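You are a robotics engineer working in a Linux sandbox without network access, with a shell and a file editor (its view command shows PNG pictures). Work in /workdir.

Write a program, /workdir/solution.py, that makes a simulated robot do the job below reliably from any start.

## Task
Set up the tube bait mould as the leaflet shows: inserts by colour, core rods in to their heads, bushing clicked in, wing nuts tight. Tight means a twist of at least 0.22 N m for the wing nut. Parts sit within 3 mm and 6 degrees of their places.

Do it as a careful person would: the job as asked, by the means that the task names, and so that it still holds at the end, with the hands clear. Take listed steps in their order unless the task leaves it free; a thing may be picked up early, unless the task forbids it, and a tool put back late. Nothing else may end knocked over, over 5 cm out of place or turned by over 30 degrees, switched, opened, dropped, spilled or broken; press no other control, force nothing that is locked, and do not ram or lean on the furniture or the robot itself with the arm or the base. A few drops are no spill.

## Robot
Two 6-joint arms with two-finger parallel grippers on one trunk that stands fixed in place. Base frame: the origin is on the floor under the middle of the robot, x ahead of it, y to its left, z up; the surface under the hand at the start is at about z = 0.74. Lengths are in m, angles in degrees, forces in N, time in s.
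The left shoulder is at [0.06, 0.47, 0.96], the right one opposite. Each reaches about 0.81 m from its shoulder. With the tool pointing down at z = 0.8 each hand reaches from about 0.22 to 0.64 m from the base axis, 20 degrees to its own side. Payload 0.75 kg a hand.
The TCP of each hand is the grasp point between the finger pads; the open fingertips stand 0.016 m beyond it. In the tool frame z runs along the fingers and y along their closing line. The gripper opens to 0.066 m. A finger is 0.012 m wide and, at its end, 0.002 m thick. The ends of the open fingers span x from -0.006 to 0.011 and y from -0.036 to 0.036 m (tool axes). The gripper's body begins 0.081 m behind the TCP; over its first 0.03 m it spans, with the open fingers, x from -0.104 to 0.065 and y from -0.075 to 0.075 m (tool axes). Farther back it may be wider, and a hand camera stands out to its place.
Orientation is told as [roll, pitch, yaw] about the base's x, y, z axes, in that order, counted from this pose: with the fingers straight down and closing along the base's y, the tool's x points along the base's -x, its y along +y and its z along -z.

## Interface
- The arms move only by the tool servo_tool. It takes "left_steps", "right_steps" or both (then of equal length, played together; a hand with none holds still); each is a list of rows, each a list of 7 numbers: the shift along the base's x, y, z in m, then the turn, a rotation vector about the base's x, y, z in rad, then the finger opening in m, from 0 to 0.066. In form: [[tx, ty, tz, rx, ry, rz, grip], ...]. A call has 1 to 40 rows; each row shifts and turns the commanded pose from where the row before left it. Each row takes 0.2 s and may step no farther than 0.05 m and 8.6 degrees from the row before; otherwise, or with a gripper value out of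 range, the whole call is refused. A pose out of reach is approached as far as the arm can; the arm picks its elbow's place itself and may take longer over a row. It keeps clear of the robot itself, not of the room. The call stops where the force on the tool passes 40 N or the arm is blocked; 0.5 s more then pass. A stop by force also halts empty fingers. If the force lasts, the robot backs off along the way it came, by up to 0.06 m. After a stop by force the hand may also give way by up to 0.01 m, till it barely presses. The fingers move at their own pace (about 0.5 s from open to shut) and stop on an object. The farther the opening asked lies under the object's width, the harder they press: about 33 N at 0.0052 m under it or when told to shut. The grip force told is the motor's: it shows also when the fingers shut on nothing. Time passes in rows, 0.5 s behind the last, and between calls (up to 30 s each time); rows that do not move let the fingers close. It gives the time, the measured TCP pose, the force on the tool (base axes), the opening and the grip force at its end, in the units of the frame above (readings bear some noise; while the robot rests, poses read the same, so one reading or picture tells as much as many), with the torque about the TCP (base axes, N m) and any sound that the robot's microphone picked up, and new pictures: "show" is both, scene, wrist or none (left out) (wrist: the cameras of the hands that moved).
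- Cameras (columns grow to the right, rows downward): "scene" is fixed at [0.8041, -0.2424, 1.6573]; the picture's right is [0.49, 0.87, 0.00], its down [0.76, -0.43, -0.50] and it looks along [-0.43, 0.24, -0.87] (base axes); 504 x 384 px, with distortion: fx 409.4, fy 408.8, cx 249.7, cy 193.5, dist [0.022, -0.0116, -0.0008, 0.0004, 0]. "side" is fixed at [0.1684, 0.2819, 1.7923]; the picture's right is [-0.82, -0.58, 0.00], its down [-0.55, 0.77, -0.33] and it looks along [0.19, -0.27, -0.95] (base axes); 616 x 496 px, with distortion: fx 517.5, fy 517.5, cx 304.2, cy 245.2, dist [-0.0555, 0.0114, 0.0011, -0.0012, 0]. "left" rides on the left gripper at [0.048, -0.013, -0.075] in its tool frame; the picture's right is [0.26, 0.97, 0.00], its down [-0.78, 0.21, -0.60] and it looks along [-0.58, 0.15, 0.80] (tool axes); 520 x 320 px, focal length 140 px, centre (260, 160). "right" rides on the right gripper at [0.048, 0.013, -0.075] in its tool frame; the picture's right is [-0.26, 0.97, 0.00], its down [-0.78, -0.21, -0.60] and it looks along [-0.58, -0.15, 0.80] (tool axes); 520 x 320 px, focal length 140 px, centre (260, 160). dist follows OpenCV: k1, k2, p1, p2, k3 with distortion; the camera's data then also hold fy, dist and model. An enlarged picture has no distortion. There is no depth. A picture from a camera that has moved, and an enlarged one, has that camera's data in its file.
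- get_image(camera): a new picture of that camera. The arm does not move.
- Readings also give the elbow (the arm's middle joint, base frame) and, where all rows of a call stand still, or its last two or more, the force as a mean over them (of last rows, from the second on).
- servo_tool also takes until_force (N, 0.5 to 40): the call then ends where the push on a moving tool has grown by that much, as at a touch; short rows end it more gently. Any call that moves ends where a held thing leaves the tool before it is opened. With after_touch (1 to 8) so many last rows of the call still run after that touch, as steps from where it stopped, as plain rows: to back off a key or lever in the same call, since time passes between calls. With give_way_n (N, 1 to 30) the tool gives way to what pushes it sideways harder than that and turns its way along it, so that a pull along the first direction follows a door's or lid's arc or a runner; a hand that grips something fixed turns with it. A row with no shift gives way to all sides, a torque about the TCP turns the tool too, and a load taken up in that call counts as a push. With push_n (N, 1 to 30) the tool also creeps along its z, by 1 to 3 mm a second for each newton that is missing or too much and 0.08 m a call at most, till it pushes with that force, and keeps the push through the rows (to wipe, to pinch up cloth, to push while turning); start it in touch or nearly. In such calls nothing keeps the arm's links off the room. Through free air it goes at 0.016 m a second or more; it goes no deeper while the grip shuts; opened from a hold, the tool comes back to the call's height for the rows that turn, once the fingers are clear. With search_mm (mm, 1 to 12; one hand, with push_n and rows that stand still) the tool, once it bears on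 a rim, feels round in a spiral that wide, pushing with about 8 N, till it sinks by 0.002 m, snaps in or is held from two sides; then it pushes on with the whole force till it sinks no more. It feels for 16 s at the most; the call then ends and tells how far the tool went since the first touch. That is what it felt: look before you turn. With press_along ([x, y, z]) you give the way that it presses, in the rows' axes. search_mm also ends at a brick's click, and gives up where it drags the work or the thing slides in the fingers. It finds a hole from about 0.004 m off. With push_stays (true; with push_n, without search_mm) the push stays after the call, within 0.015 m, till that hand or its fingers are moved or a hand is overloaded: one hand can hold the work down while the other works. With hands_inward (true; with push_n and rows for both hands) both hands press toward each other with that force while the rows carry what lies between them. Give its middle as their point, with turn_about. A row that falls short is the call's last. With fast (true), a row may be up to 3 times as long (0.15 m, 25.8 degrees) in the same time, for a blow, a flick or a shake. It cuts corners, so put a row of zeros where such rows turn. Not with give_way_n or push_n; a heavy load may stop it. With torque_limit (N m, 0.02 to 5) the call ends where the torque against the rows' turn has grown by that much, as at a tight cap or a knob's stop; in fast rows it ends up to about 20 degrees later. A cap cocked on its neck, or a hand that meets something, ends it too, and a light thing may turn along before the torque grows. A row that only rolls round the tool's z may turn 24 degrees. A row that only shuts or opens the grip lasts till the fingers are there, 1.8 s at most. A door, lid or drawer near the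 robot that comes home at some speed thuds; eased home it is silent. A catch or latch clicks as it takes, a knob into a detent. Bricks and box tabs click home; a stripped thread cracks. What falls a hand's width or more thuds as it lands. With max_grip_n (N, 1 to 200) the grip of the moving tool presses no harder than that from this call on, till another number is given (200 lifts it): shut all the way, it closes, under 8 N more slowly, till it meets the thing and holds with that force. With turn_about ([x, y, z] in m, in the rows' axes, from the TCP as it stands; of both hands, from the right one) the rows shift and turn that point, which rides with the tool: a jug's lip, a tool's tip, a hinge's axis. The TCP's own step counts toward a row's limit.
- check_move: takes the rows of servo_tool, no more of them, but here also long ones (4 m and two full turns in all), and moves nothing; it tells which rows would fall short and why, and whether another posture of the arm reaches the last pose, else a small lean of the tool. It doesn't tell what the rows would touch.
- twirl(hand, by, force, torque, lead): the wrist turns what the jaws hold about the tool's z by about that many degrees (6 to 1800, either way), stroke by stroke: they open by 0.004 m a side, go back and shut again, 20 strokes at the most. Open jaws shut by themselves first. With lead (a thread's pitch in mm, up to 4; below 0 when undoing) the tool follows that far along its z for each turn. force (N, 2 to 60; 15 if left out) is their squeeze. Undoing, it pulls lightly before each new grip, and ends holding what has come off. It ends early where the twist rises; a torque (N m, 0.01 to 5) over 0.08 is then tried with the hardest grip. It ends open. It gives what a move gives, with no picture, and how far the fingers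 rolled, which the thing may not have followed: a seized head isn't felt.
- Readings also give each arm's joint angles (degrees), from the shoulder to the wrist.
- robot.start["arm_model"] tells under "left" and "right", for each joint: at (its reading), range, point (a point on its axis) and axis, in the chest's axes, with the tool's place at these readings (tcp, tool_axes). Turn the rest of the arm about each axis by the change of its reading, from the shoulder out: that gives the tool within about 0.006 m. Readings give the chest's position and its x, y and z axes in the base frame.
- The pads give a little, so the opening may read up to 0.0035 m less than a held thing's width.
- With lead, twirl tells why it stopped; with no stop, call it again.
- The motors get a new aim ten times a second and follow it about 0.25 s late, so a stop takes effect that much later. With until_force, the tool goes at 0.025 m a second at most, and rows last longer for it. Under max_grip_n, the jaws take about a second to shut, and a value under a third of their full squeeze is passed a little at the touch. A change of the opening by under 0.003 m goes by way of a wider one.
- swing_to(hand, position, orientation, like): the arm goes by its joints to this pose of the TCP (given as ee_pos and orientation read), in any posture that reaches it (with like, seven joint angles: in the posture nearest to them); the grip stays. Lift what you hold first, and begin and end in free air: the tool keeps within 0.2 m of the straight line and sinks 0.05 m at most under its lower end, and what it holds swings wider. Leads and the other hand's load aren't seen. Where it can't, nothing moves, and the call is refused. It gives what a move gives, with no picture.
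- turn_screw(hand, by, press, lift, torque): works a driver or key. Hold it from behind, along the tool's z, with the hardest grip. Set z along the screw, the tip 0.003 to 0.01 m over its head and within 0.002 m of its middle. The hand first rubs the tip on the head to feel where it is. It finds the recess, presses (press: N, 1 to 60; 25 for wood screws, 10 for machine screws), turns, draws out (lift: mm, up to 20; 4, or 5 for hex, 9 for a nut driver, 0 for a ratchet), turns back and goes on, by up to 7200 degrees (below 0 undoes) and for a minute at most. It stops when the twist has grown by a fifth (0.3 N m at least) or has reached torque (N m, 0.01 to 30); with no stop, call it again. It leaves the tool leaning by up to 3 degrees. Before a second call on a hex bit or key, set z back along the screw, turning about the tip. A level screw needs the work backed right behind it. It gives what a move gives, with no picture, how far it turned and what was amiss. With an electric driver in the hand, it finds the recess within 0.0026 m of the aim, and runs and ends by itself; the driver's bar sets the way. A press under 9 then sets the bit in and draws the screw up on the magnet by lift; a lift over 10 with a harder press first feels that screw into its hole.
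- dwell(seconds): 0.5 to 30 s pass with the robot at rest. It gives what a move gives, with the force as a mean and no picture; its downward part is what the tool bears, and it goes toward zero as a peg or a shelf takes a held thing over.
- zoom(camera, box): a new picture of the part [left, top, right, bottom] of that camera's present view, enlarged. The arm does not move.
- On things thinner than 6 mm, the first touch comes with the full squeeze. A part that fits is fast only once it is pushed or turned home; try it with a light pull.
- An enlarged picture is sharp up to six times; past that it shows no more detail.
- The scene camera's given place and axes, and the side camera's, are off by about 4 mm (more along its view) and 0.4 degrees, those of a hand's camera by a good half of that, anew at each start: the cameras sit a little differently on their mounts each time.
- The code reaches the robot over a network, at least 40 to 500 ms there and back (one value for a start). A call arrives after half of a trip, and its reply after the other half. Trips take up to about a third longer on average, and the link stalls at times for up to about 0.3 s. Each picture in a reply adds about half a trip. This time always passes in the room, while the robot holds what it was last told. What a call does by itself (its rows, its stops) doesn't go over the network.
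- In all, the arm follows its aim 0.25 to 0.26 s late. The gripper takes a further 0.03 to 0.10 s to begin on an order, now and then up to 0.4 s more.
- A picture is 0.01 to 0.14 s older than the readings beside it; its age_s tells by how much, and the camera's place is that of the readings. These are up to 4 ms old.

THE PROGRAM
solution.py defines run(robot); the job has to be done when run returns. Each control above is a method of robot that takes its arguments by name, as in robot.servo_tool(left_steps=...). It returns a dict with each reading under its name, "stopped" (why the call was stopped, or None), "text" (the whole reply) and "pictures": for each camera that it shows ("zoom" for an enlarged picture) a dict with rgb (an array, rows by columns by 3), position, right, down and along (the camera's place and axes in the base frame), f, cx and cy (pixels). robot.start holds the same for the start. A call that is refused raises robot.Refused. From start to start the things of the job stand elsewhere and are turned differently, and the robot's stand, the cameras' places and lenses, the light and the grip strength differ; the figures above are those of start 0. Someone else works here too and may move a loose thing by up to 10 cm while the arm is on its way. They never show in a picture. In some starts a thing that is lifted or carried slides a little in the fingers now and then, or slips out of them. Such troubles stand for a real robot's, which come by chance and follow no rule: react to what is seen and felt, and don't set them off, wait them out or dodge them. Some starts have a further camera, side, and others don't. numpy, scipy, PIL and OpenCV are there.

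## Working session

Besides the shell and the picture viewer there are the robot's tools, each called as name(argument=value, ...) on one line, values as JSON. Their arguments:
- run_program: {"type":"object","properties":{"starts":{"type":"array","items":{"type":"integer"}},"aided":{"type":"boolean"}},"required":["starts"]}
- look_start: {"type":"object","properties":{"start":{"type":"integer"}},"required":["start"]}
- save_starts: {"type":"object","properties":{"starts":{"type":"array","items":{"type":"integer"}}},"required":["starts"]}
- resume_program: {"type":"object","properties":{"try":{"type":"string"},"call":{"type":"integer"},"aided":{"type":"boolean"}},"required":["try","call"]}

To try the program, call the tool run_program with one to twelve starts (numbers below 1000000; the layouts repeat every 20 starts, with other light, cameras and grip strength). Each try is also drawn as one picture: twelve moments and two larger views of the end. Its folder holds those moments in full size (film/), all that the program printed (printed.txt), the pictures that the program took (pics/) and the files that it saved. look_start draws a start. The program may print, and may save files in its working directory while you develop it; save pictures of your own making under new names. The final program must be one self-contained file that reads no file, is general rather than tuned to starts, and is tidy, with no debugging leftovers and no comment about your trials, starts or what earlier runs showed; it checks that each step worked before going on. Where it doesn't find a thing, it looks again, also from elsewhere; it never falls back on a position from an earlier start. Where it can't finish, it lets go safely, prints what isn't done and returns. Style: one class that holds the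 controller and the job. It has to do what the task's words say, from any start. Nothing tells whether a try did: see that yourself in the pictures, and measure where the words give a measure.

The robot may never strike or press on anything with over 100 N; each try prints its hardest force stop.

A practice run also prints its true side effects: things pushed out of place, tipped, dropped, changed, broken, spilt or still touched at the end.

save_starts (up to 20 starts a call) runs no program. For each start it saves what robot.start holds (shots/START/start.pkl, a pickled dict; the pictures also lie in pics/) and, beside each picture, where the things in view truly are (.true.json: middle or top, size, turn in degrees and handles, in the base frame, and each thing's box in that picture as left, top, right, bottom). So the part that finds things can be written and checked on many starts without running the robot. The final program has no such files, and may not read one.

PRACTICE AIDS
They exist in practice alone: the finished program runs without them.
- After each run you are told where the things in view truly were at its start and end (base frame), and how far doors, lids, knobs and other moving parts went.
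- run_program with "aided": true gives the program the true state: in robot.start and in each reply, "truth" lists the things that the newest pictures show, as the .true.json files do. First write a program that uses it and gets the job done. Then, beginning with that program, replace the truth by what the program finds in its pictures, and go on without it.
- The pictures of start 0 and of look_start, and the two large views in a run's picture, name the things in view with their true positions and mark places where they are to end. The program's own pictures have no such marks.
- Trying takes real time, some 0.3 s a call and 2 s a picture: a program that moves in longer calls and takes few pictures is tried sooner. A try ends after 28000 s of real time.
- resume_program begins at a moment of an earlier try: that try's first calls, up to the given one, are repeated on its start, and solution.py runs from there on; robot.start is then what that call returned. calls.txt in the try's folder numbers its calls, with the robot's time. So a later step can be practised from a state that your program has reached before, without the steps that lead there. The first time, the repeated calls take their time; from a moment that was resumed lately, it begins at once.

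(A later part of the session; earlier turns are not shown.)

```bash
cd /workdir; cat src/50_seeing.py src/55_finding.py
```

```text
    # ------------------------------------------------------------ looking

    def finger_covers(self, tool, width):
        return [(model, tool @ frame(side * width / 2 * Y), 0.7 * MM) for side, model in zip((-1, 1), self.fingers)]

    def outlook(self, arm, poses, points, width):
        """For each tool pose, which of the points the hand's camera would see past the fingers and the load."""
        arm.view.pose, arm.view.covers = arm.camera, self.finger_covers(frame(), width)
        arm.view.covers += [(arm.load.kind.shape, arm.load.held, 2 * MM)] if arm.load else []
        local = (points - poses[:, None, :3, 3]) @ poses[:, :3, :3]
        return in_view(arm.view, local.reshape(-1, 3)).reshape(len(poses), len(points))

    def blindness(self, arm, poses, width):
        """What it costs at each tool pose that the camera sees too little of the mould."""
        marks = carry(self.mould.pose, self.landmark.shape.edges[::11, :3])
        for thing in self.things:
            if thing.local is not None and not thing.kind.large:
                marks = marks[~inside(thing.kind.shape, carry(inverse(thing.pose), marks), 3 * MM)]
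        return 12 * (1 - self.outlook(arm, poses, marks, width).mean(1) / 0.3).clip(0) ** 2

    def aim_shot(self, arm, shot, subject=None):
        """Gives a shot the camera's true pose and all that may hide the subject."""
        tool = self.tool(arm)
        shot.pose, shot.covers = tool @ self.mount(arm), self.finger_covers(tool, arm.width)
        if arm.load:
            arm.load.pose = tool @ arm.load.held
        for thing in self.things:
            if thing is not subject:
                margin = 2.0 if thing is arm.load else -0.5 if thing.kind.large else 0.3
                shot.covers.append((thing.kind.shape, thing.pose, margin * MM))
        return shot

    def look(self, arm, points, margin, subject=None):
        """An enlarged picture of these points from the hand's camera."""
        view = self.aim_shot(arm, arm.view)
        size, rim = view.size, margin * view.f / norm(np.mean(points, 0) - view.pose[:3, 3])
        uv = np.clip(pixels(view, points), 0, size)
        half = size / 2 * np.clip(((np.ptp(uv, axis=0) + 2 * rim) / size).max(), 1 / 6, 1)
        middle = np.clip((uv.min(0) + uv.max(0)) / 2, half, size - half)
        box = [int(round(v)) for v in (*(middle - half), *(middle + half))]
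        shot = make_shot(self.listen(self.robot.zoom(camera=arm.name, box=box))["pictures"]["zoom"], arm.cast)
        arm.q = solve(arm, shot.pose @ inverse(arm.camera))
        return self.aim_shot(arm, shot, subject)

    def look_at(self, arm, thing, margin):
        return self.look(arm, carry(thing.pose, thing.kind.shape.corners), margin, thing)

    def viewpoints(self, arm, point, distances):
        """Tool poses from which the camera sees a point past the fingers, its lines of sight, and their costs."""
        yaw, lean, distance = lattice(np.arange(0, 360, 15) * DEG, np.arange(-35, 46, 10) * DEG, distances).T
        axes = tool_axes(yaw, lean)
        sights = axes @ unit(Z - 0.15 * X)
        poses = frame(point - distance[:, None] * sights - axes @ arm.camera[:3, 3], axes)
        costs = strain(arm, self.joints(arm, poses)) + 25 * (distance - min(distances))
        relief = self.relief(0.02, lowest=self.mat_level + 0.025)
        costs[self.gaps(poses, arm.width, [relief], self.rough_hand)[0] < 0.005] = np.inf
        return poses, sights, costs

    def visit(self, arm, thing, slant, unlike):
        """Brings the camera to see a thing at about that slant from upright, and not along the given sights.

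        Gives the line of sight, or None if there is no place to look from.
        """
        distances = 0.11 + thing.kind.shape.radius + np.array([0, 0.02, 0.05, 0.1])
        poses, sights, costs = self.viewpoints(arm, middle_of(thing), distances)
        costs += ((np.arccos(-sights[:, 2]) - slant) / (15 * DEG)) ** 2
        costs += 0.4 * np.linalg.norm(self.joints(arm, poses) - arm.q, axis=1)
        for sight in unlike:
            costs += np.clip(40 - np.arccos(np.clip(sights @ sight, -1, 1)) / DEG, 0, None) ** 2 / 50
        view = self.aim_shot(arm, arm.view, thing)
        view.covers = view.covers[2:]
        for k in np.argsort(costs)[:40]:
            view.pose = poses[k] @ arm.camera
            costs[k] -= 4 * in_view(view, carry(thing.pose, thing.kind.points)).mean()
        if np.isinf(costs.min()):
            return None
        self.travel(arm, poses[costs.argmin()])
        return sights[costs.argmin()]

    def nearest_arm(self, point):
        return min(self.arms, key=lambda arm: norm(point - arm.shoulder) + 0.1 * arm.parked + bool(arm.load))

    # ------------------------------------------------------------ calibrating on the mould

    def see_mould(self, arm, centre):
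        """Fits the mould in a picture and corrects the arm's errors by it (a Kalman step).

        What the errors do not explain is kept as a fix for this posture. Gives the shot, or None if it failed.
        """
        former, arm.fix = arm.fix, frame()
        mould, model = self.mould, self.landmark.shape
        subject = next(thing for thing in self.things if thing.kind is self.landmark)
        shot = self.look(arm, carry(mould.pose, model.corners), 0.004 + 2 * np.sqrt(self.doubt[30, 30]), subject)
        _, places, axes = forward(arm, arm.q + self.errors[arm.slot][:6])
        tool = self.tool(arm)[:3, :3].T
        effects = np.zeros((34, 6))
        effects[arm.slot] = -np.block([[np.cross(axes, centre - places), axes], [tool, 0 * tool],
                                       [np.cross(tool, centre - shot.pose[:3, 3]), tool], [np.eye(3), 0 * tool]])
        effects[30:] = np.vstack([np.eye(6)[:3], np.r_[np.cross(Z, centre - mould.pose[:3, 3]), Z]])
        for slid in (0.15, 4):
            prior = self.doubt + spread(*[0] * 30, slid * MM, slid * MM, 0, slid * 0.4 * DEG)
            covariance = effects.T @ prior @ effects
            covariance += 0.01 * np.diag(np.diag(covariance)) + doubt(0.5, 0.5, 0.2, 0.2)
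            found, stiffness = match(shot, model, mould.pose, covariance, centre), np.linalg.inv(covariance)
            if found.score > 0.45 and found.count > 40 and found.twist @ stiffness @ found.twist < 40:
                break
        else:
            arm.fix = former
            return None
        seen = inverse(shot.pose) @ found.pose
        gain = prior @ effects @ stiffness
        change = gain @ found.twist
        self.errors += change
        self.doubt = prior - gain @ (covariance - np.linalg.inv(stiffness + found.information)) @ gain.T
        self.place_mould(twisted(mould.pose, np.r_[change[30:33], 0, 0, change[33]]))
        arm.fix = mould.pose @ inverse(self.aim_shot(arm, shot).pose @ seen)
        shot.surprise = norm(found.twist[:3]) + 0.05 * norm(found.twist[3:])
        return self.aim_shot(arm, shot, subject)

    def place_mould(self, pose):
        self.mat_level = pose[2, 3] - MOULD_HEIGHT * MM
        for thing in self.things:
            if thing.local is not None:
                thing.pose = pose @ thing.local

    def find_mould(self):
        """Seeks the mould, or its lid once that is on, and takes its place as a first estimate."""
        best = None
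        for sighting in self.scan([self.landmark], np.array([0.45, 0, 0])):
            if best is None or sighting.score > best.score:
                best = sighting
            if best.score > 0.75:
                break
        if best is None or best.score < 0.55:
            raise RuntimeError("the mould was not found")
        if self.mould is None:
            self.mould = Record(kind=self.landmark, pose=None, local=frame())
            self.things.append(self.mould)
        place = np.r_[best.pose[:2, 3], self.mat_level + MOULD_HEIGHT * MM]
        self.place_mould(frame(place, about(2, heading(best.pose[:3, 0]))))
        self.doubt[30:] = self.doubt[:, 30:] = 0
        self.doubt[30:, 30:] = spread(15 * MM, 15 * MM, 2 * MM, 4 * DEG)

    def calibrate(self, arm):
        """Looks at the mould from unlike postures until a picture holds no surprise."""
        self.forget(arm)
        postures, agreed = [], 0
        for count in range(10):
            centre = self.mould.pose[:3, 3]
            poses, _, costs = self.viewpoints(arm, centre, (0.16, 0.19) if postures else (0.24, 0.28))
            angles = self.joints(arm, poses)
            costs[poses[:, 0, 3] > centre[0] + 0.03] = np.inf
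            if postures:
                costs -= 2 * np.min([np.linalg.norm(angles - q, axis=1) for q in postures], 0)
            else:
                costs += 2 * np.abs(poses[:, 0, 1]) + 0.3 * np.abs(angles[:, 5]) + self.random.random(len(costs)) / 2
            self.travel(arm, poses[cheapest(costs, "no place to see the mould from")])
            postures.append(arm.q)
            shot = self.see_mould(arm, centre)
            if shot:
                self.note_colours(arm, shot)
                agreed += 1
                if agreed >= 5 and shot.surprise < 2.5 * MM:
                    return True
            elif count + 1 - agreed > agreed:
                break
        return False

    def note_colours(self, arm, shot):
        """Reads the camera's colour cast off the mat, and the dots that tell which insert goes where."""
        round_about = carry(self.mould.pose, np.vstack([ring((0, y, -MOULD_HEIGHT), 80, 8) for y in (-50, 50)])[:, :3])
        shot.covers.append((self.mould.kind.shape, self.mould.pose, -0.3 * MM))
        if not arm.cast.any():
            arm.cast = np.median(tints(shot, round_about[in_view(shot, round_about)]), 0) - MAT_TINT
            shot.tint -= arm.cast
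        for step in self.steps:
            if step.kind.name == "insert" and self.mat is None:
                y = step.seat[1, 3] / MM
                dots = np.vstack([ring((POCKET_X, y, -POCKET_DEPTH), 4), ring((-50, y, -17), 1.5, 1, Y, Z)])
                dots = carry(self.mould.pose, dots[:, :3])
                dots = dots[in_view(shot, dots)]
                step.tints += list(tints(shot, dots)) if len(dots) else []

    # ------------------------------------------------------------ finding things

    def scan(self, kinds, near, reach=1.0, least=0.45):
        """Looks over the table cell by cell, beginning near a point, and yields what may be of these kinds."""
        shift = self.random.uniform(-0.01, 0.01)
        cells = lattice(np.arange(0.27, 0.7, CELL) + shift, np.arange(-0.48, 0.55, CELL) + shift, [self.mat_level])
        cells = cells[np.linalg.norm((cells - near)[:, :2], axis=1) < reach]
        small = [kind for kind in kinds if not kind.large]
        while len(cells):
            first = np.linalg.norm(cells - near, axis=1).argmin()
            arm, seen = self.overlook(cells, first, CELL * (1.4 if small else 2.6))
            found = []
            for kind in [kind for kind in kinds if kind.large]:
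                wide = self.look(arm, cells[seen], 0.12)
                rough = [thing for cell in cells[seen] for thing in self.sightings(wide, kind, cell, least - 0.15)]
                for thing in best_apart(rough, 0.05)[:2]:
                    found += self.sightings(self.look_at(arm, thing, 0.02), kind, middle_of(thing), 0.2, 0.03)
            for cell in cells[seen] if small else ():
                tile = self.look(arm, cell + CELL * CORNERS, 0.03)
                found += [thing for kind in small for thing in self.sightings(tile, kind, cell, least)]
                if self.mat is None:
                    self.note_ground(tile, cell)
            cells = cells[~seen]
            yield from best_apart(found, 0.012)

    def overlook(self, cells, first, side):
        """Brings a camera to see a square round one cell, and round as many others as it can. Gives arm and cells."""
        distances = np.linalg.norm(cells - cells[first], axis=1)
        point, near = cells[distances < 2.5 * CELL].mean(0), distances < 5 * CELL
        arm = self.nearest_arm(point)
        poses, _, costs = self.viewpoints(arm, point, self.random.uniform(0.26, 0.28) + np.array([0, 0.06]))
        poses, costs = poses[np.isfinite(costs)], costs[np.isfinite(costs)]
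        seen = unit((poses @ arm.camera)[:, None, :3, 3] - cells)[..., 2] * near > np.cos(36 * DEG)
        for corner in side * CORNERS:
            seen[:, near] &= self.outlook(arm, poses, cells[near] + corner, arm.width)
        costs += 0.5 * np.linalg.norm(self.joints(arm, poses) - arm.q, axis=1) - seen @ (1 + 6 * (distances == 0))
        best = cheapest(costs, "no place to look from")
        self.travel(arm, poses[best])
        return arm, seen[best] | (distances == 0)

    def sightings(self, shot, kind, point, least, side=1.2 * CELL):
        """The things most like that kind in a square of the table, or on the mould if that stands there."""
        shot.covers = shot.covers[:2]
        steps = np.arange(-side / 2, side / 2 + kind.slack, kind.slack)
        levels, found = [self.mat_level], []
        if self.mat is not None and self.near_mould(point):
            levels.append(self.mould.pose[2, 3] + LID_HEIGHT * MM * (self.landmark is not self.mould.kind))
        count, apart = (1, 0) if kind.large else (6, 0.02)
        for rank, level in lattice(range(len(kind.rests)), levels):
            for pose in guesses([shot], kind.shape, shifted(kind.rests[int(rank)], np.r_[point[:2], level]),
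                                lattice(steps, steps, [0]), kind.slack, count, apart, least):
                fitted = fit([shot], kind.shape, pose, doubt(6, 6, 3 if kind.large else 1, 6),
                             coarse=1.5 * kind.slack * scale_of(shot, pose), fine=1.0)
                if fitted.score > least:
                    tint = tint_of(shot, kind.shape, fitted.pose)
                    score = fitted.score - 0.03 * (rank > 0) - 0.12 * (kind.grey != (norm(tint) < 0.2))
                    score -= 0 if kind.large else 0.2 * (1 - openness(shot, kind.shape, fitted.pose))
                    found.append(Record(kind=kind, pose=fitted.pose, score=score, tint=tint, local=None, sure=False))
        return found

    def note_ground(self, shot, cell):
        """Marks where a cell of the table shows bare mat."""
        near = np.abs(GROUND - cell[:2]).max(2) < CELL / 2 + 2 * MM
        points = np.c_[GROUND[near], np.full(near.sum(), self.mat_level)]
        alike = np.linalg.norm(tints(shot, points) - MAT_TINT, axis=1) < 0.1
        self.bare[near] = np.where(in_view(shot, points), alike, self.bare[near])

    def near_mould(self, point, margin=0.04):
        return (np.abs(carry(inverse(self.mould.pose), point)[:2]) - margin < (0.05, 0.1)).all()

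    def examine(self, thing):
        """Fixes a thing's pose from two close views, in whatever way it lies. Tells whether it is there."""
        kind, model, shots, sights = thing.kind, thing.kind.shape, [], []
        arm = self.nearest_arm(middle_of(thing))
        for slant in (25 * DEG, 40 * DEG):
            sights.append(self.visit(arm, thing, slant, sights))
            if sights[-1] is None:
                return False
            if self.near_mould(middle_of(thing)):
                self.see_mould(arm, middle_of(thing))
            shots.append(self.look_at(arm, thing, 0.022))
        best = agree(shots, model, thing.pose, doubt(3, 4, 4, 6))
        best.score *= not self.is_taken(thing, best.pose)
        for poses, slack, reach, enough in ((thing.pose[None], 1.0, 16, 0.8), (np.vstack(kind.rests), 1.2, 20, 0.72),
                                            (kind.tumbles, 1.6, 8, 0.66)):
            if best.score < enough:
                axes, steps = poses[:, :3, :3], np.arange(-reach, reach + 1) * slack * kind.slack
                for pose in guesses(shots, model, frame(middle_of(thing) - axes @ model.middle, axes),
                                    lattice(steps, steps, steps[np.abs(steps) < 0.02]), slack * kind.slack, 8):
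                    found = agree(shots, model, pose, doubt(3, 3, 8, 8))
                    if found.score > best.score + 0.02 and not self.is_taken(thing, found.pose):
                        best = found
        thing.score, thing.sure = best.score, best.score > kind.proof
        if thing.sure:
            thing.pose, thing.tint = best.pose, np.mean([tint_of(shot, model, best.pose) for shot in shots], 0)
        return thing.sure

    def is_taken(self, thing, pose):
        """Whether the room that a thing would need at that pose is filled by the table, the leaflet or a thing."""
        points = carry(pose, thing.kind.core)
        taken = points[:, 2] < self.mat_level - (MAT_HEIGHT + 3) * MM
        taken |= points[:, 0] > self.mat[:, 0].max() + 0.045
        for other in self.things:
            if other is not thing:
                taken |= inside(other.kind.shape, carry(inverse(other.pose), points), 3 * MM * (not other.kind.large))
        for step in self.steps:
            if step.kind is thing.kind and not step.done:
                taken &= ~inside(step.kind.shape, carry(inverse(self.mould.pose @ step.seat), points), 2 * MM)
        return taken.mean() > 0.3

    def suits(self, thing, step):
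        """Whether a thing is of the step's kind and, if the mould shows a colour for it, of that colour."""
        if thing.kind is not step.kind or not step.tints:
            return thing.kind is step.kind
        dots = [other for other in self.steps if other.tints]
        nearest = min(dots, key=lambda other: angle(np.median(other.tints, 0), thing.tint))
        return nearest is step and norm(thing.tint) > 0.4 * norm(np.median(step.tints, 0))

    def find(self, step, near=None):
        """Gives the step its part: one sighted before, one near the place where it was lost, or any on the table."""
        kinds, middle = [step.kind], self.mould.pose[:3, 3]
        for thing in self.sighted:
            if thing.score > 0.74 and self.may_serve(thing, step):
                if self.adopt(thing, step):
                    return
                near = middle_of(thing) if near is None else near
        for source in (() if near is None else self.scan(kinds, near, 0.17), self.sighted,
                       self.scan(kinds, middle, least=0.4), self.scan(kinds, middle, least=0.3)):
            doubtful = []
            for thing in source:
                if thing.score > 0.5 and self.may_serve(thing, step):
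                    doubtful.append(thing)
                    if thing.score > 0.74 and self.adopt(doubtful.pop(), step):
                        return
            if any(self.adopt(thing, step) for thing in best_apart(doubtful, 0.025)[:9]):
                return
        raise LookupError(f"no {step.kind.name} was found")

    def may_serve(self, thing, step):
        return (self.suits(thing, step) and all(thing is not other for other in self.things)
                and not self.is_taken(thing, thing.pose))

    def adopt(self, thing, step):
        if self.examine(thing) and self.suits(thing, step):
            step.thing = thing
            self.things.append(thing)
            return True
        thing.score *= thing.sure
        return False

    def take_stock(self):
        """Maps the mat and finds every part, the larger first, so that no piece of one is taken for a small one."""
        kinds = sorted({step.kind.name: step.kind for step in self.steps}.values(), key=lambda kind: -kind.shape.radius)
        if self.mat is None:
            self.sighted = best_apart(list(self.scan(kinds, np.array([0.45, -0.5, 0]))), 0.012)
            _, labels, sizes, _ = cv2.connectedComponentsWithStats(self.bare, connectivity=4)
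            self.bare = (labels == 1 + sizes[1:, cv2.CC_STAT_AREA].argmax()).astype(np.uint8)
            self.mat = cv2.boxPoints(cv2.minAreaRect(GROUND[self.bare > 0].astype(np.float32))).astype(float)
        for kind in kinds:
            steps = [step for step in self.steps if step.kind is kind]
            for step in steps:
                if not step.thing:
                    self.find(step)
            if not steps[0].tints:
                things = sorted((step.thing for step in steps), key=lambda thing: thing.pose[1, 3])
                for step, thing in zip(sorted(steps, key=lambda step: (self.mould.pose @ step.seat)[1, 3]), things):
                    step.thing = thing
        self.sighted = []
```

```bash
cd /workdir; cat src/60_planning.py src/70_handling.py
```

```text
    # ------------------------------------------------------------ room for the hands

    def relief(self, margin, without=None, lowest=0.0, clutter=False):
        """A map of heights, a cell for each mm, with everything on the table grown sideways by the margin.

        With clutter, whatever is not bare mat counts as an obstacle too, except round the thing that is left out.
        """
        heights = np.full((900, 1800), max(lowest, self.mat_level - MAT_HEIGHT * MM), np.float32)
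        bodies = [lattice((-0.1, 0.19), (-1, 1), [0.835])]
        if self.mat is not None:
            bodies.append(np.c_[self.mat, np.full(4, self.mat_level)])
            bodies += [lattice((self.mat[:, 0].max() + 0.04 + rise / 3, 1), (-1, 1), [self.mat_level + rise + 0.04])
                       for rise in np.arange(0, 0.25, 0.04)]
        if clutter:
            sides = ConvexHull(self.mat).equations
            points = GROUND[(self.bare == 0) & (GROUND @ sides[:, :2].T + sides[:, 2] < -0.008).all(2)]
            points = points[np.linalg.norm(points - middle_of(without)[:2], axis=1) > without.kind.shape.radius + 0.02]
            bodies += list(np.c_[points, np.full(len(points), self.mat_level + 0.022)][:, None])
        bodies += [carry(thing.pose, body) for thing in self.things if thing is not without
                   for body in thing.kind.shape.bodies]
        for body in sorted(bodies, key=lambda body: body[:, 2].max()):
            top = float(body[:, 2].max())
            if top > lowest:
                outline = cv2.convexHull(np.round((body[:, 1::-1] + (0.9, 0)) / MM * 8).astype(np.int32))
                cv2.fillConvexPoly(heights, outline, top, shift=3)
                cv2.polylines(heights, [outline], True, top, max(1, round(2 * margin / MM)), shift=3)
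        return heights

    def reliefs(self, thing):
        return [self.relief(margin * MM, thing, clutter=margin > 2) for margin in (1, 4, 9)]

    def hand_and_load(self, arm):
        if not arm.load:
            return self.hand
        points = carry(arm.load.held, arm.load.kind.points)
        return np.vstack([self.hand, np.c_[points, np.zeros(len(points))]])

    def gaps(self, poses, openings, reliefs, points):
        """For each map and each tool pose, the height of the hand's lowest point above the map."""
        half = np.broadcast_to(openings, len(poses))[:, None, None] / 2
        matrices = np.concatenate([poses[:, :3, :3], half * poses[:, :3, 1:2], poses[:, :3, 3:]], 2).astype(np.float32)
        columns = np.c_[points, np.ones(len(points))].T.astype(np.float32)
        gaps = np.zeros((len(reliefs), len(poses)))
        for k in range(0, len(poses), 400):
            x, y, z = (matrices[k:k + 400] @ columns).swapaxes(0, 1)
            cells = (x / MM + 0.5).clip(0, 899).astype(int) * 1800 + (y / MM + 900.5).clip(0, 1799).astype(int)
            gaps[:, k:k + 400] = [(z - relief.take(cells)).min(1) for relief in reliefs]
        return gaps

    # ------------------------------------------------------------ choosing grips

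    def efforts(self, poses, openings, reliefs, hand, at_mould=False):
        """For each arm, what tool poses cost in lean, a poor view, awkward joints and lack of room."""
        layout, openings = poses.shape[:-2], np.broadcast_to(openings, poses.shape[:-2]).ravel()
        poses = poses.reshape(-1, 4, 4)
        lean, tilt = np.arccos(-poses[:, 2, 2].clip(-1, 1)), np.arcsin(np.abs(poses[:, 2, 1]).clip(0, 1))
        slant = np.arccos((poses[:, 2, :3] @ (0.5, 0, -0.866)).clip(-1, 1))
        costs = np.tile((lean / (35 * DEG)) ** 2 + (tilt / (12 * DEG)) ** 2 + (slant / DEG - 55).clip(0) ** 2 / 300, (2, 1))
        costs[:, (lean > 62 * DEG) | (tilt > 55 * DEG * np.cos(lean) ** 4 + 10 * DEG)] = np.inf
        for arm, row in zip(self.arms, costs):
            for rise in (0, 0.05):
                able = np.isfinite(row)
                row[able] += strain(arm, self.joints(arm, shifted(poses[able], rise * Z)))
        able = np.isfinite(costs).any(0)
        close, near, wide = self.gaps(poses[able], openings[able], reliefs, hand) / MM
        costs[:, able] += np.where(close < -1.5, np.inf, 0.3 * (3 - close).clip(0) ** 2 + 1.5 * (near < 0) + 0.7 * (wide < 0))
        for arm, row in zip(self.arms, costs) if at_mould else ():
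            able = np.isfinite(row)
            row[able] += self.blindness(arm, shifted(poses[able], 0.025 * Z), 0.012)
        return (costs + min(self.mishaps, 3) * self.random.random(costs.shape)).reshape(2, *layout)

    def free_room(self):
        """How far each point of the ground is from anything but bare mat."""
        heights = self.relief(0.006, next((arm.load for arm in self.arms if arm.load), None))
        rows, columns = np.moveaxis(np.round((GROUND + (0, 0.9)) / MM).astype(int), -1, 0)
        free = self.bare & (heights[rows, columns] < self.mat_level + MM)
        return cv2.distanceTransform(free, cv2.DIST_L2, 5) * norm(GROUND[0, 1] - GROUND[0, 0])

    def layings(self, kind):
        """Poses in which a part can be laid on bare mat within reach of both arms, and what each costs."""
        spare = self.free_room() - kind.shape.radius
        reach = np.max([np.linalg.norm(GROUND - arm.shoulder[:2], axis=2) for arm in self.arms], 0)
        costs = np.where(spare > 0.004, 10 * (reach - 0.56).clip(0) + 40 * (0.025 - spare).clip(0) + 0.5 * reach, np.inf)
        poses, prices = [], []
        for _ in range(7):
            spot = np.unravel_index(costs.argmin(), costs.shape)
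            for rank, rests in enumerate(kind.rests if np.isfinite(costs[spot]) else ()):
                rests = shifted(rests[::max(1, len(rests) // 12)], np.r_[GROUND[spot], self.mat_level])
                poses += list(rests)
                prices += [3 + 2 * (rank > 0) + 40 * max(0, 0.025 - spare[spot])] * len(rests)
            costs[np.linalg.norm(GROUND - GROUND[spot], axis=2) < 0.05] = np.inf
        return np.reshape(poses, (-1, 4, 4)), np.array(prices)

    def plan(self, step):
        """Finds the cheapest way to the seat, which may lay the part down to take it anew, and gives its next move.

        A move is an arm, the part's pose (None for the seat), the symmetry to use, and for a pick the grip.
        """
        thing, kind = step.thing, step.kind
        holder = next((k for k, arm in enumerate(self.arms) if arm.load), None)
        holds, widths, costs = kind.grips.poses, kind.grips.widths, kind.grips.costs
        if holder is not None:
            holds, widths, costs = np.r_[holds, [inverse(thing.held)]], np.r_[widths, thing.width], np.r_[costs, np.inf]
        reliefs = self.reliefs(thing)

        def table(pose, turns, play, hand, at_mould=False):
            return self.efforts((pose @ turns)[:, None] @ holds, widths + play, reliefs, hand, at_mould)

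        seating = np.max([table(self.mould.pose @ step.seat @ stop, kind.fits, 4 * MM, self.hand,
                                stop is kind.course[0] and not kind.large) for stop in kind.course], 0)
        places, prices = self.layings(kind)
        laying = np.zeros((2, len(places), len(holds)))
        for k, place in enumerate(places):
            laying[:, k] = table(place, kind.symmetries, FINGER_PLAY, self.rough_hand).min(1)
        onward = seating.min(1)
        for _ in range(3):
            detours = laying + (prices + (laying + (costs + onward)[:, None]).min((0, 2)))[:, None]
            onward = np.minimum(onward, detours.min(1, initial=np.inf))
        if holder is None:
            picking = table(levelled(kind, thing.pose), kind.symmetries, FINGER_PLAY, self.hand)
            side, turned, grip = cheapest(picking + (costs + onward)[:, None], f"no way to take the {kind.name}")
            return Record(arm=self.arms[side], hold=kind.symmetries[turned] @ holds[grip], width=widths[grip])
        direct = seating[holder, :, -1] + 100 * (thing.tries >= 2 and len(places) > 0)
        if direct.min() <= detours[holder, :, -1].min(initial=np.inf):
            return Record(arm=self.arms[holder], place=None, turned=kind.fits[cheapest(direct, "the seat is out of reach")])
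        place = places[detours[holder, :, -1].argmin()]
        turned = table(place, kind.symmetries, FINGER_PLAY, self.rough_hand)[holder, :, -1].argmin()
        return Record(arm=self.arms[holder], place=place @ kind.symmetries[turned])

    # ------------------------------------------------------------ handling parts

    def pick(self, thing, move):
        arm, kind = move.arm, thing.kind
        self.travel(arm, above(levelled(kind, thing.pose) @ move.hold, 0.035), move.width + FINGER_PLAY)
        found = match(self.look_at(arm, thing, 0.012), kind.shape, thing.pose, doubt(3, 1.5, 1.5, 4), middle_of(thing))
        if found.score < 0.5 or norm(found.twist[:3]) > 0.01:
            raise RuntimeError(f"the {kind.name} is not where it was")
        thing.pose = levelled(kind, found.pose)
        goal = thing.pose @ move.hold
        self.settle(arm, above(goal, 0.018), 2 * MM, 2)
        if self.settle(arm, goal, 1.1 * MM) > 4 * MM:
            raise RuntimeError(f"the fingers do not get round the {kind.name}")
        self.set_grip(arm, 0)
        if abs(arm.width + 1.2 * MM - move.width) > 3 * MM:
            raise RuntimeError(f"the fingers missed the {kind.name}")
        miss = (inverse(self.tool(arm)) @ goal)[:3, 3] * (1, 0, 1)
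        thing.held, thing.width, thing.tries, thing.local = frame(miss) @ inverse(move.hold), move.width, 0, None
        arm.load, arm.weight = thing, kind.weight
        self.lift(arm)

    def lift(self, arm):
        """Raises the load, gently at first; what is fast to the mould is let go."""
        before = self.tool(arm)
        for height in (0.008, 0.012):
            self.glide(arm, above(before, height), 0.004, free=False)
            if self.tool(arm)[2, 3] > before[2, 3] + 3.5 * MM or not self.near_mould(middle_of(arm.load), 0):
                self.withdraw(arm, 0.03)
                return self.see_load(arm)
        self.glide(arm, before, free=False)
        raise RuntimeError(f"the {self.release(arm, FINGER_PLAY).kind.name} is stuck")

    def see_load(self, arm):
        """Measures how the part sits in the fingers; it may have slid or swung between them."""
        thing, model = arm.load, arm.load.kind.shape
        shot = self.look_at(arm, thing, 0.012)
        tool = self.tool(arm)
        pinch, axes = carry(tool, (0, 0, 0.012)), np.kron(np.eye(2), tool[:3, :3])
        best = fit([shot], model, thing.pose, doubt(1.5, 1.5, 1.5, 1.5), centre=pinch, coarse=8)
        poses = np.array([twisted(thing.pose, np.r_[0, 0, 0, k * DEG * tool[:3, 1]], pinch) for k in range(-60, 61, 4)])
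        steps = np.arange(-12, 13) * MM
        loose = axes @ spread(3 * MM, MM, 3 * MM, 3 * DEG, 8 * DEG, 3 * DEG) @ axes.T
        starts = guesses([shot], model, poses, lattice(steps, [0], steps) @ tool[:3, :3].T, MM, 3, 4 * MM)
        best = unless_beaten(best, [fit([shot], model, pose, loose, centre=pinch, coarse=8) for pose in starts])
        if best.score < 0.35:
            thing.tries += 1
            raise RuntimeError(f"the {thing.kind.name} is not seen in the fingers")
        thing.pose, thing.held = best.pose, inverse(tool) @ best.pose

    def release(self, arm, play):
        thing = self.unload(arm)
        self.set_grip(arm, thing.width + play)
        return thing

    def lay_down(self, arm, place):
        """Sets the load on the mat, after a look that the spot is still bare."""
        thing = arm.load
        self.travel(arm, shifted(place, 0.03 * Z) @ inverse(thing.held))
        spot = carry(place, thing.kind.shape.middle)
        self.note_ground(self.look(arm, spot[None], 0.7 * CELL), spot)
        if self.bare[np.linalg.norm(GROUND - spot[:2], axis=2) < thing.kind.shape.radius].mean() < 0.8:
            raise RuntimeError("the spot is not free")
        self.see_load(arm)
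        if angle(thing.pose[:3, 2], place[:3, 2]) > 15 * DEG:
            raise RuntimeError(f"the {thing.kind.name} has swung in the fingers")
        self.settle(arm, shifted(place, 4 * MM * Z) @ inverse(thing.held), 1.5 * MM, 2)
        self.glide(arm, shifted(place, -2.5 * MM * Z) @ inverse(thing.held), 3 * MM, free=False)
        self.release(arm, FINGER_PLAY)
        self.withdraw(arm)

    def approach(self, arm, pose, point, opening=None):
        """Goes over a pose at the mould and corrects the arm's errors there, or as near by as the mould shows."""
        shifts = np.vstack([0 * Z, lattice(range(-7, 8), range(-8, 9), [1]) * 0.03])
        poses = shifted(pose, shifts)
        angles = self.joints(arm, poses)
        no_way_back = overloaded(arm, angles) & (angles[:, 1] > angles[0, 1])
        costs = np.where((self.headroom(arm, poses) < 0) | no_way_back, np.inf, 0)
        costs[0] = 0
        costs += 15 * np.linalg.norm(shifts, axis=1) + strain(arm, angles)
        costs += self.blindness(arm, poses, opening or arm.width) + self.mould_misses * self.random.random(len(costs))
        best, = cheapest(costs, "no place to see the mould from")
        self.travel(arm, poses[best], opening)
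        if not self.see_mould(arm, point):
            self.mould_misses += 1
            raise RuntimeError("the mould is not seen where it was")
        self.mould_misses = 0
        if best:
            self.glide(arm, shifted(pose, shifts[best, 2] * Z))
            self.glide(arm, pose)

    def seat(self, arm, step, turned):
        """Lines the load up over its seat, sinks it in and takes it along the rest of its course."""
        thing, kind = arm.load, step.kind
        thing.tries += 1

        def goal(stop, shift):
            return shifted(self.mould.pose @ step.seat @ stop @ turned, shift) @ inverse(thing.held)

        first, point = kind.course[0], (self.mould.pose @ step.seat)[:3, 3]
        rim = (kind.entry - (step.seat @ first - step.seat)[2, 3]) * Z
        self.approach(arm, goal(first, rim + 0.025 * Z), point)
        for height, tolerance in ((0.008, 1.5 * MM), (0.003, 0.5 * MM)):
            before = thing.held
            self.see_load(arm)
            if norm(difference(thing.held, before)[3:]) > 15 * DEG:
                raise RuntimeError(f"the {kind.name} has swung in the fingers")
            self.settle(arm, goal(first, rim + height * Z), tolerance, 4)
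            if height > 0.005 and self.blindness(arm, self.tool(arm)[None], arm.width) < 3:
                self.see_mould(arm, point)
        self.sink(arm, goal(first, 0 * Z))
        for stop in kind.course[1:]:
            self.glide(arm, goal(stop, 2.5 * MM * kind.inward - MM * Z), 2 * MM, free=False)
        self.release(arm, 4 * MM)
        thing.pose = self.mould.pose @ step.seat @ kind.course[-1] @ turned
        thing.pose[2, 3] = point[2]
        self.withdraw(arm)

    def sink(self, arm, goal):
        """Lowers the tool to a pose with light pushes; while the load is held up, it circles wider and wider."""
        centre, radius, bias = arm.load.pose[:3, 3], 0.0, np.zeros(2)
        for _ in range(20):
            left = self.tool(arm)[2, 3] - goal[2, 3]
            depth = max(left - (2.5 * MM + radius / 2 if radius else 4.5 * MM), -2 * MM)
            phases = np.linspace(0, 4 * np.pi, 25 if radius else 3)
            self.follow(arm, np.array([twisted(goal, np.r_[bias + (r * np.cos(a), r * np.sin(a)), depth, 0, 0,
                                                           8 * r * np.sin(1.5 * a)], centre)
                                       for a, r in zip(phases, radius * np.sin(phases / 4) ** 0.5)]), free=False)
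            *aside, now = (self.tool(arm) - goal)[:3, 3]
            if now < 1.3 * MM:
                return
            if now > left - MM:
                radius, bias = radius + (0.7 * MM if radius else 1.5 * MM), bias - 0.5 * np.array(aside)
            if radius > 4.5 * MM:
                break
        if now > 3 * MM:
            raise RuntimeError(f"the {arm.load.kind.name} does not go in")

    def press_home(self, step):
        """Pushes a part the rest of the way with the fingertips."""
        thing, kind = step.thing, step.kind
        step.presses += 1
        ways = (step.seat @ kind.symmetries[:24])[:, None] @ kind.presses.poses
        costs = self.efforts(self.mould.pose @ ways, kind.presses.widths, self.reliefs(thing), self.hand, True)
        side, turned, way = cheapest(costs + [[[arm.parked]] for arm in self.arms], f"no way to press the {kind.name}")
        arm, proud = self.arms[side], max(0.0, -self.misfit(step)[:3] @ kind.inward)

        def goal(depth):
            return self.mould.pose @ shifted(ways[turned, way], depth * kind.inward)

        self.approach(arm, shifted(goal(-proud - 4 * MM), 0.02 * Z), middle_of(thing), kind.presses.widths[way])
        self.settle(arm, goal(-proud - 4 * MM), 0.7 * MM)
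        thing.sure, self.sounds = False, ""
        for depth in np.arange(3 * MM - proud, (5 + 3 * step.presses) * MM, 3 * MM):
            self.glide(arm, goal(depth), 2 * MM, free=False)
            short = (goal(depth) - self.tool(arm))[:3, 3] @ kind.inward
            if "snap" in self.sounds or short > (2 + 3 * step.presses) * MM:
                break
        self.glide(arm, goal(-proud - 3 * MM), 4 * MM, free=False)
        self.withdraw(arm, 0.025)

    # ------------------------------------------------------------ wing nuts

    def spanner(self, arm, nut, lean):
        """The open fingers astride the nut's hub, leaning away from the shoulder and turned back as far as they go."""
        point = carry(nut.pose, 7.5 * MM * Z)
        along = unit(unit((point - arm.shoulder) * (1, 1, 0)) * np.tan(lean) - Z)
        across = unit(np.cross(along, nut.pose[:3, 0]))
        axes = np.c_[np.cross(across, along), across, along] @ spins(2)[:, :3, :3]
        poses = frame(point - axes @ SPANNER_POINT, axes)
        rolls = self.joints(arm, poses)[:, 5]
        return poses[np.where(rolls > -SPANNER_ROLL, rolls, np.inf).argmin()]

    def see_wings(self, arm, step):
        """Finds how far the nut has turned and sunk on its stud."""
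        nut, seat = step.thing, self.mould.pose @ step.seat
        prior = frame(np.r_[seat[:2, 3], nut.pose[2, 3] - 0.3 * MM])
        shot = self.look(arm, carry(prior, lattice((-21, 21), (-21, 21), (0, 22)) * MM), 3 * MM, nut)
        best = max((fit([shot], nut.kind.shape, prior @ spin, doubt(0.7, 1, 0.3, 10), coarse=12) for spin in spins(24)[:12]),
                   key=lambda found: found.score)
        if best.score < 0.5:
            nut.sure = False
            raise RuntimeError("the wing nut is not on its stud")
        nut.pose = best.pose

    def roll(self, arm, start, angles, **options):
        """Rolls the tool about its z through the spanner's point. Gives the angle reached and why it stopped."""
        poses = start @ frame(SPANNER_POINT) @ frame(axes=about(2, np.asarray(angles))) @ frame(-SPANNER_POINT)
        stopped = self.drive(arm, self.joints(arm, poses), False, **options)
        return arm.q[5] - self.joints(arm, start)[5], stopped

    def twist(self, arm):
        return -np.array(self.reply[f"{arm.name}_ft_torque"]) @ self.tool(arm)[:3, 2]

    def tighten(self, step):
        """Spins the nut down with the open fingers as a spanner, stroke by stroke, and then tightens it."""
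        nut, leans = step.thing, np.arange(0, 31, 2) * DEG
        costs = [[strain(arm, self.joints(arm, shifted(self.spanner(arm, nut, lean), np.outer((0, 0.04), Z)))
                         * (1, 1, 1, 1, 1, 0)).sum() for lean in leans] for arm in self.arms]
        side, lean = cheapest(costs + (leans / (15 * DEG)) ** 2, "the wing nut is out of reach")
        arm, lean = self.arms[side], leans[lean]
        self.travel(arm, shifted(self.spanner(arm, nut, lean), 0.035 * Z), SPANNER_OPENING)
        for _ in range(24):
            self.see_mould(arm, nut.pose[:3, 3])
            self.see_wings(arm, step)
            start = self.spanner(arm, nut, lean)
            self.swing_over(arm, shifted(start, 0.022 * Z))
            if self.settle(arm, start, 0.9 * MM) > 3 * MM:
                raise RuntimeError("the fingers do not get round the wing nut")
            low = (inverse(self.mould.pose) @ nut.pose)[2, 3] < NUT_TIGHT + 2 * MM
            end = SPANNER_ROLL - self.joints(arm, start)[5]
            reached, stopped = self.roll(arm, start, np.arange(end, 0, -(5 if low else 8) * DEG)[::-1], torque_limit=0.3)
            tight = bool(stopped) and low and self.wrench(arm, start, reached)
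            self.roll(arm, self.tool(arm), -np.array([6, 12, 18, 24]) * DEG)
            self.drive(arm, self.joints(arm, blend(self.tool(arm), shifted(self.tool(arm), 0.035 * Z))), False)
            if arm.astray:
                self.renew_aim(arm)
            if tight:
                return
        raise RuntimeError("the wing nut does not come tight")

    def swing_over(self, arm, pose):
        """A short move in free air that may roll the wrist a long way."""
        start, change = arm.q, self.joints(arm, pose) - arm.q
        count = int(abs(change[5]) / (8 * DEG)) + 3
        shares = np.linspace(0, 1, count)[1:, None]
        self.follow(arm, self.tool(arm, start + change * np.c_[np.repeat(shares ** 6, 5, 1), shares]))

    def wrench(self, arm, start, reached):
        """Turns on in small steps until the twist is well over what the leaflet asks. Tells whether it got there."""
        start = frame(self.tool(arm)[:3, 3], start[:3, :3])
        for more in np.arange(1.5, 19, 1.5) * DEG:
            if self.joints(arm, start)[5] + reached + more > JOINT_LIMITS[arm.name][1, 5]:
                break
            self.roll(arm, start, [reached + more] * 2)
            if self.twist(arm) > TIGHT_TWIST:
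                return True
        return False
```

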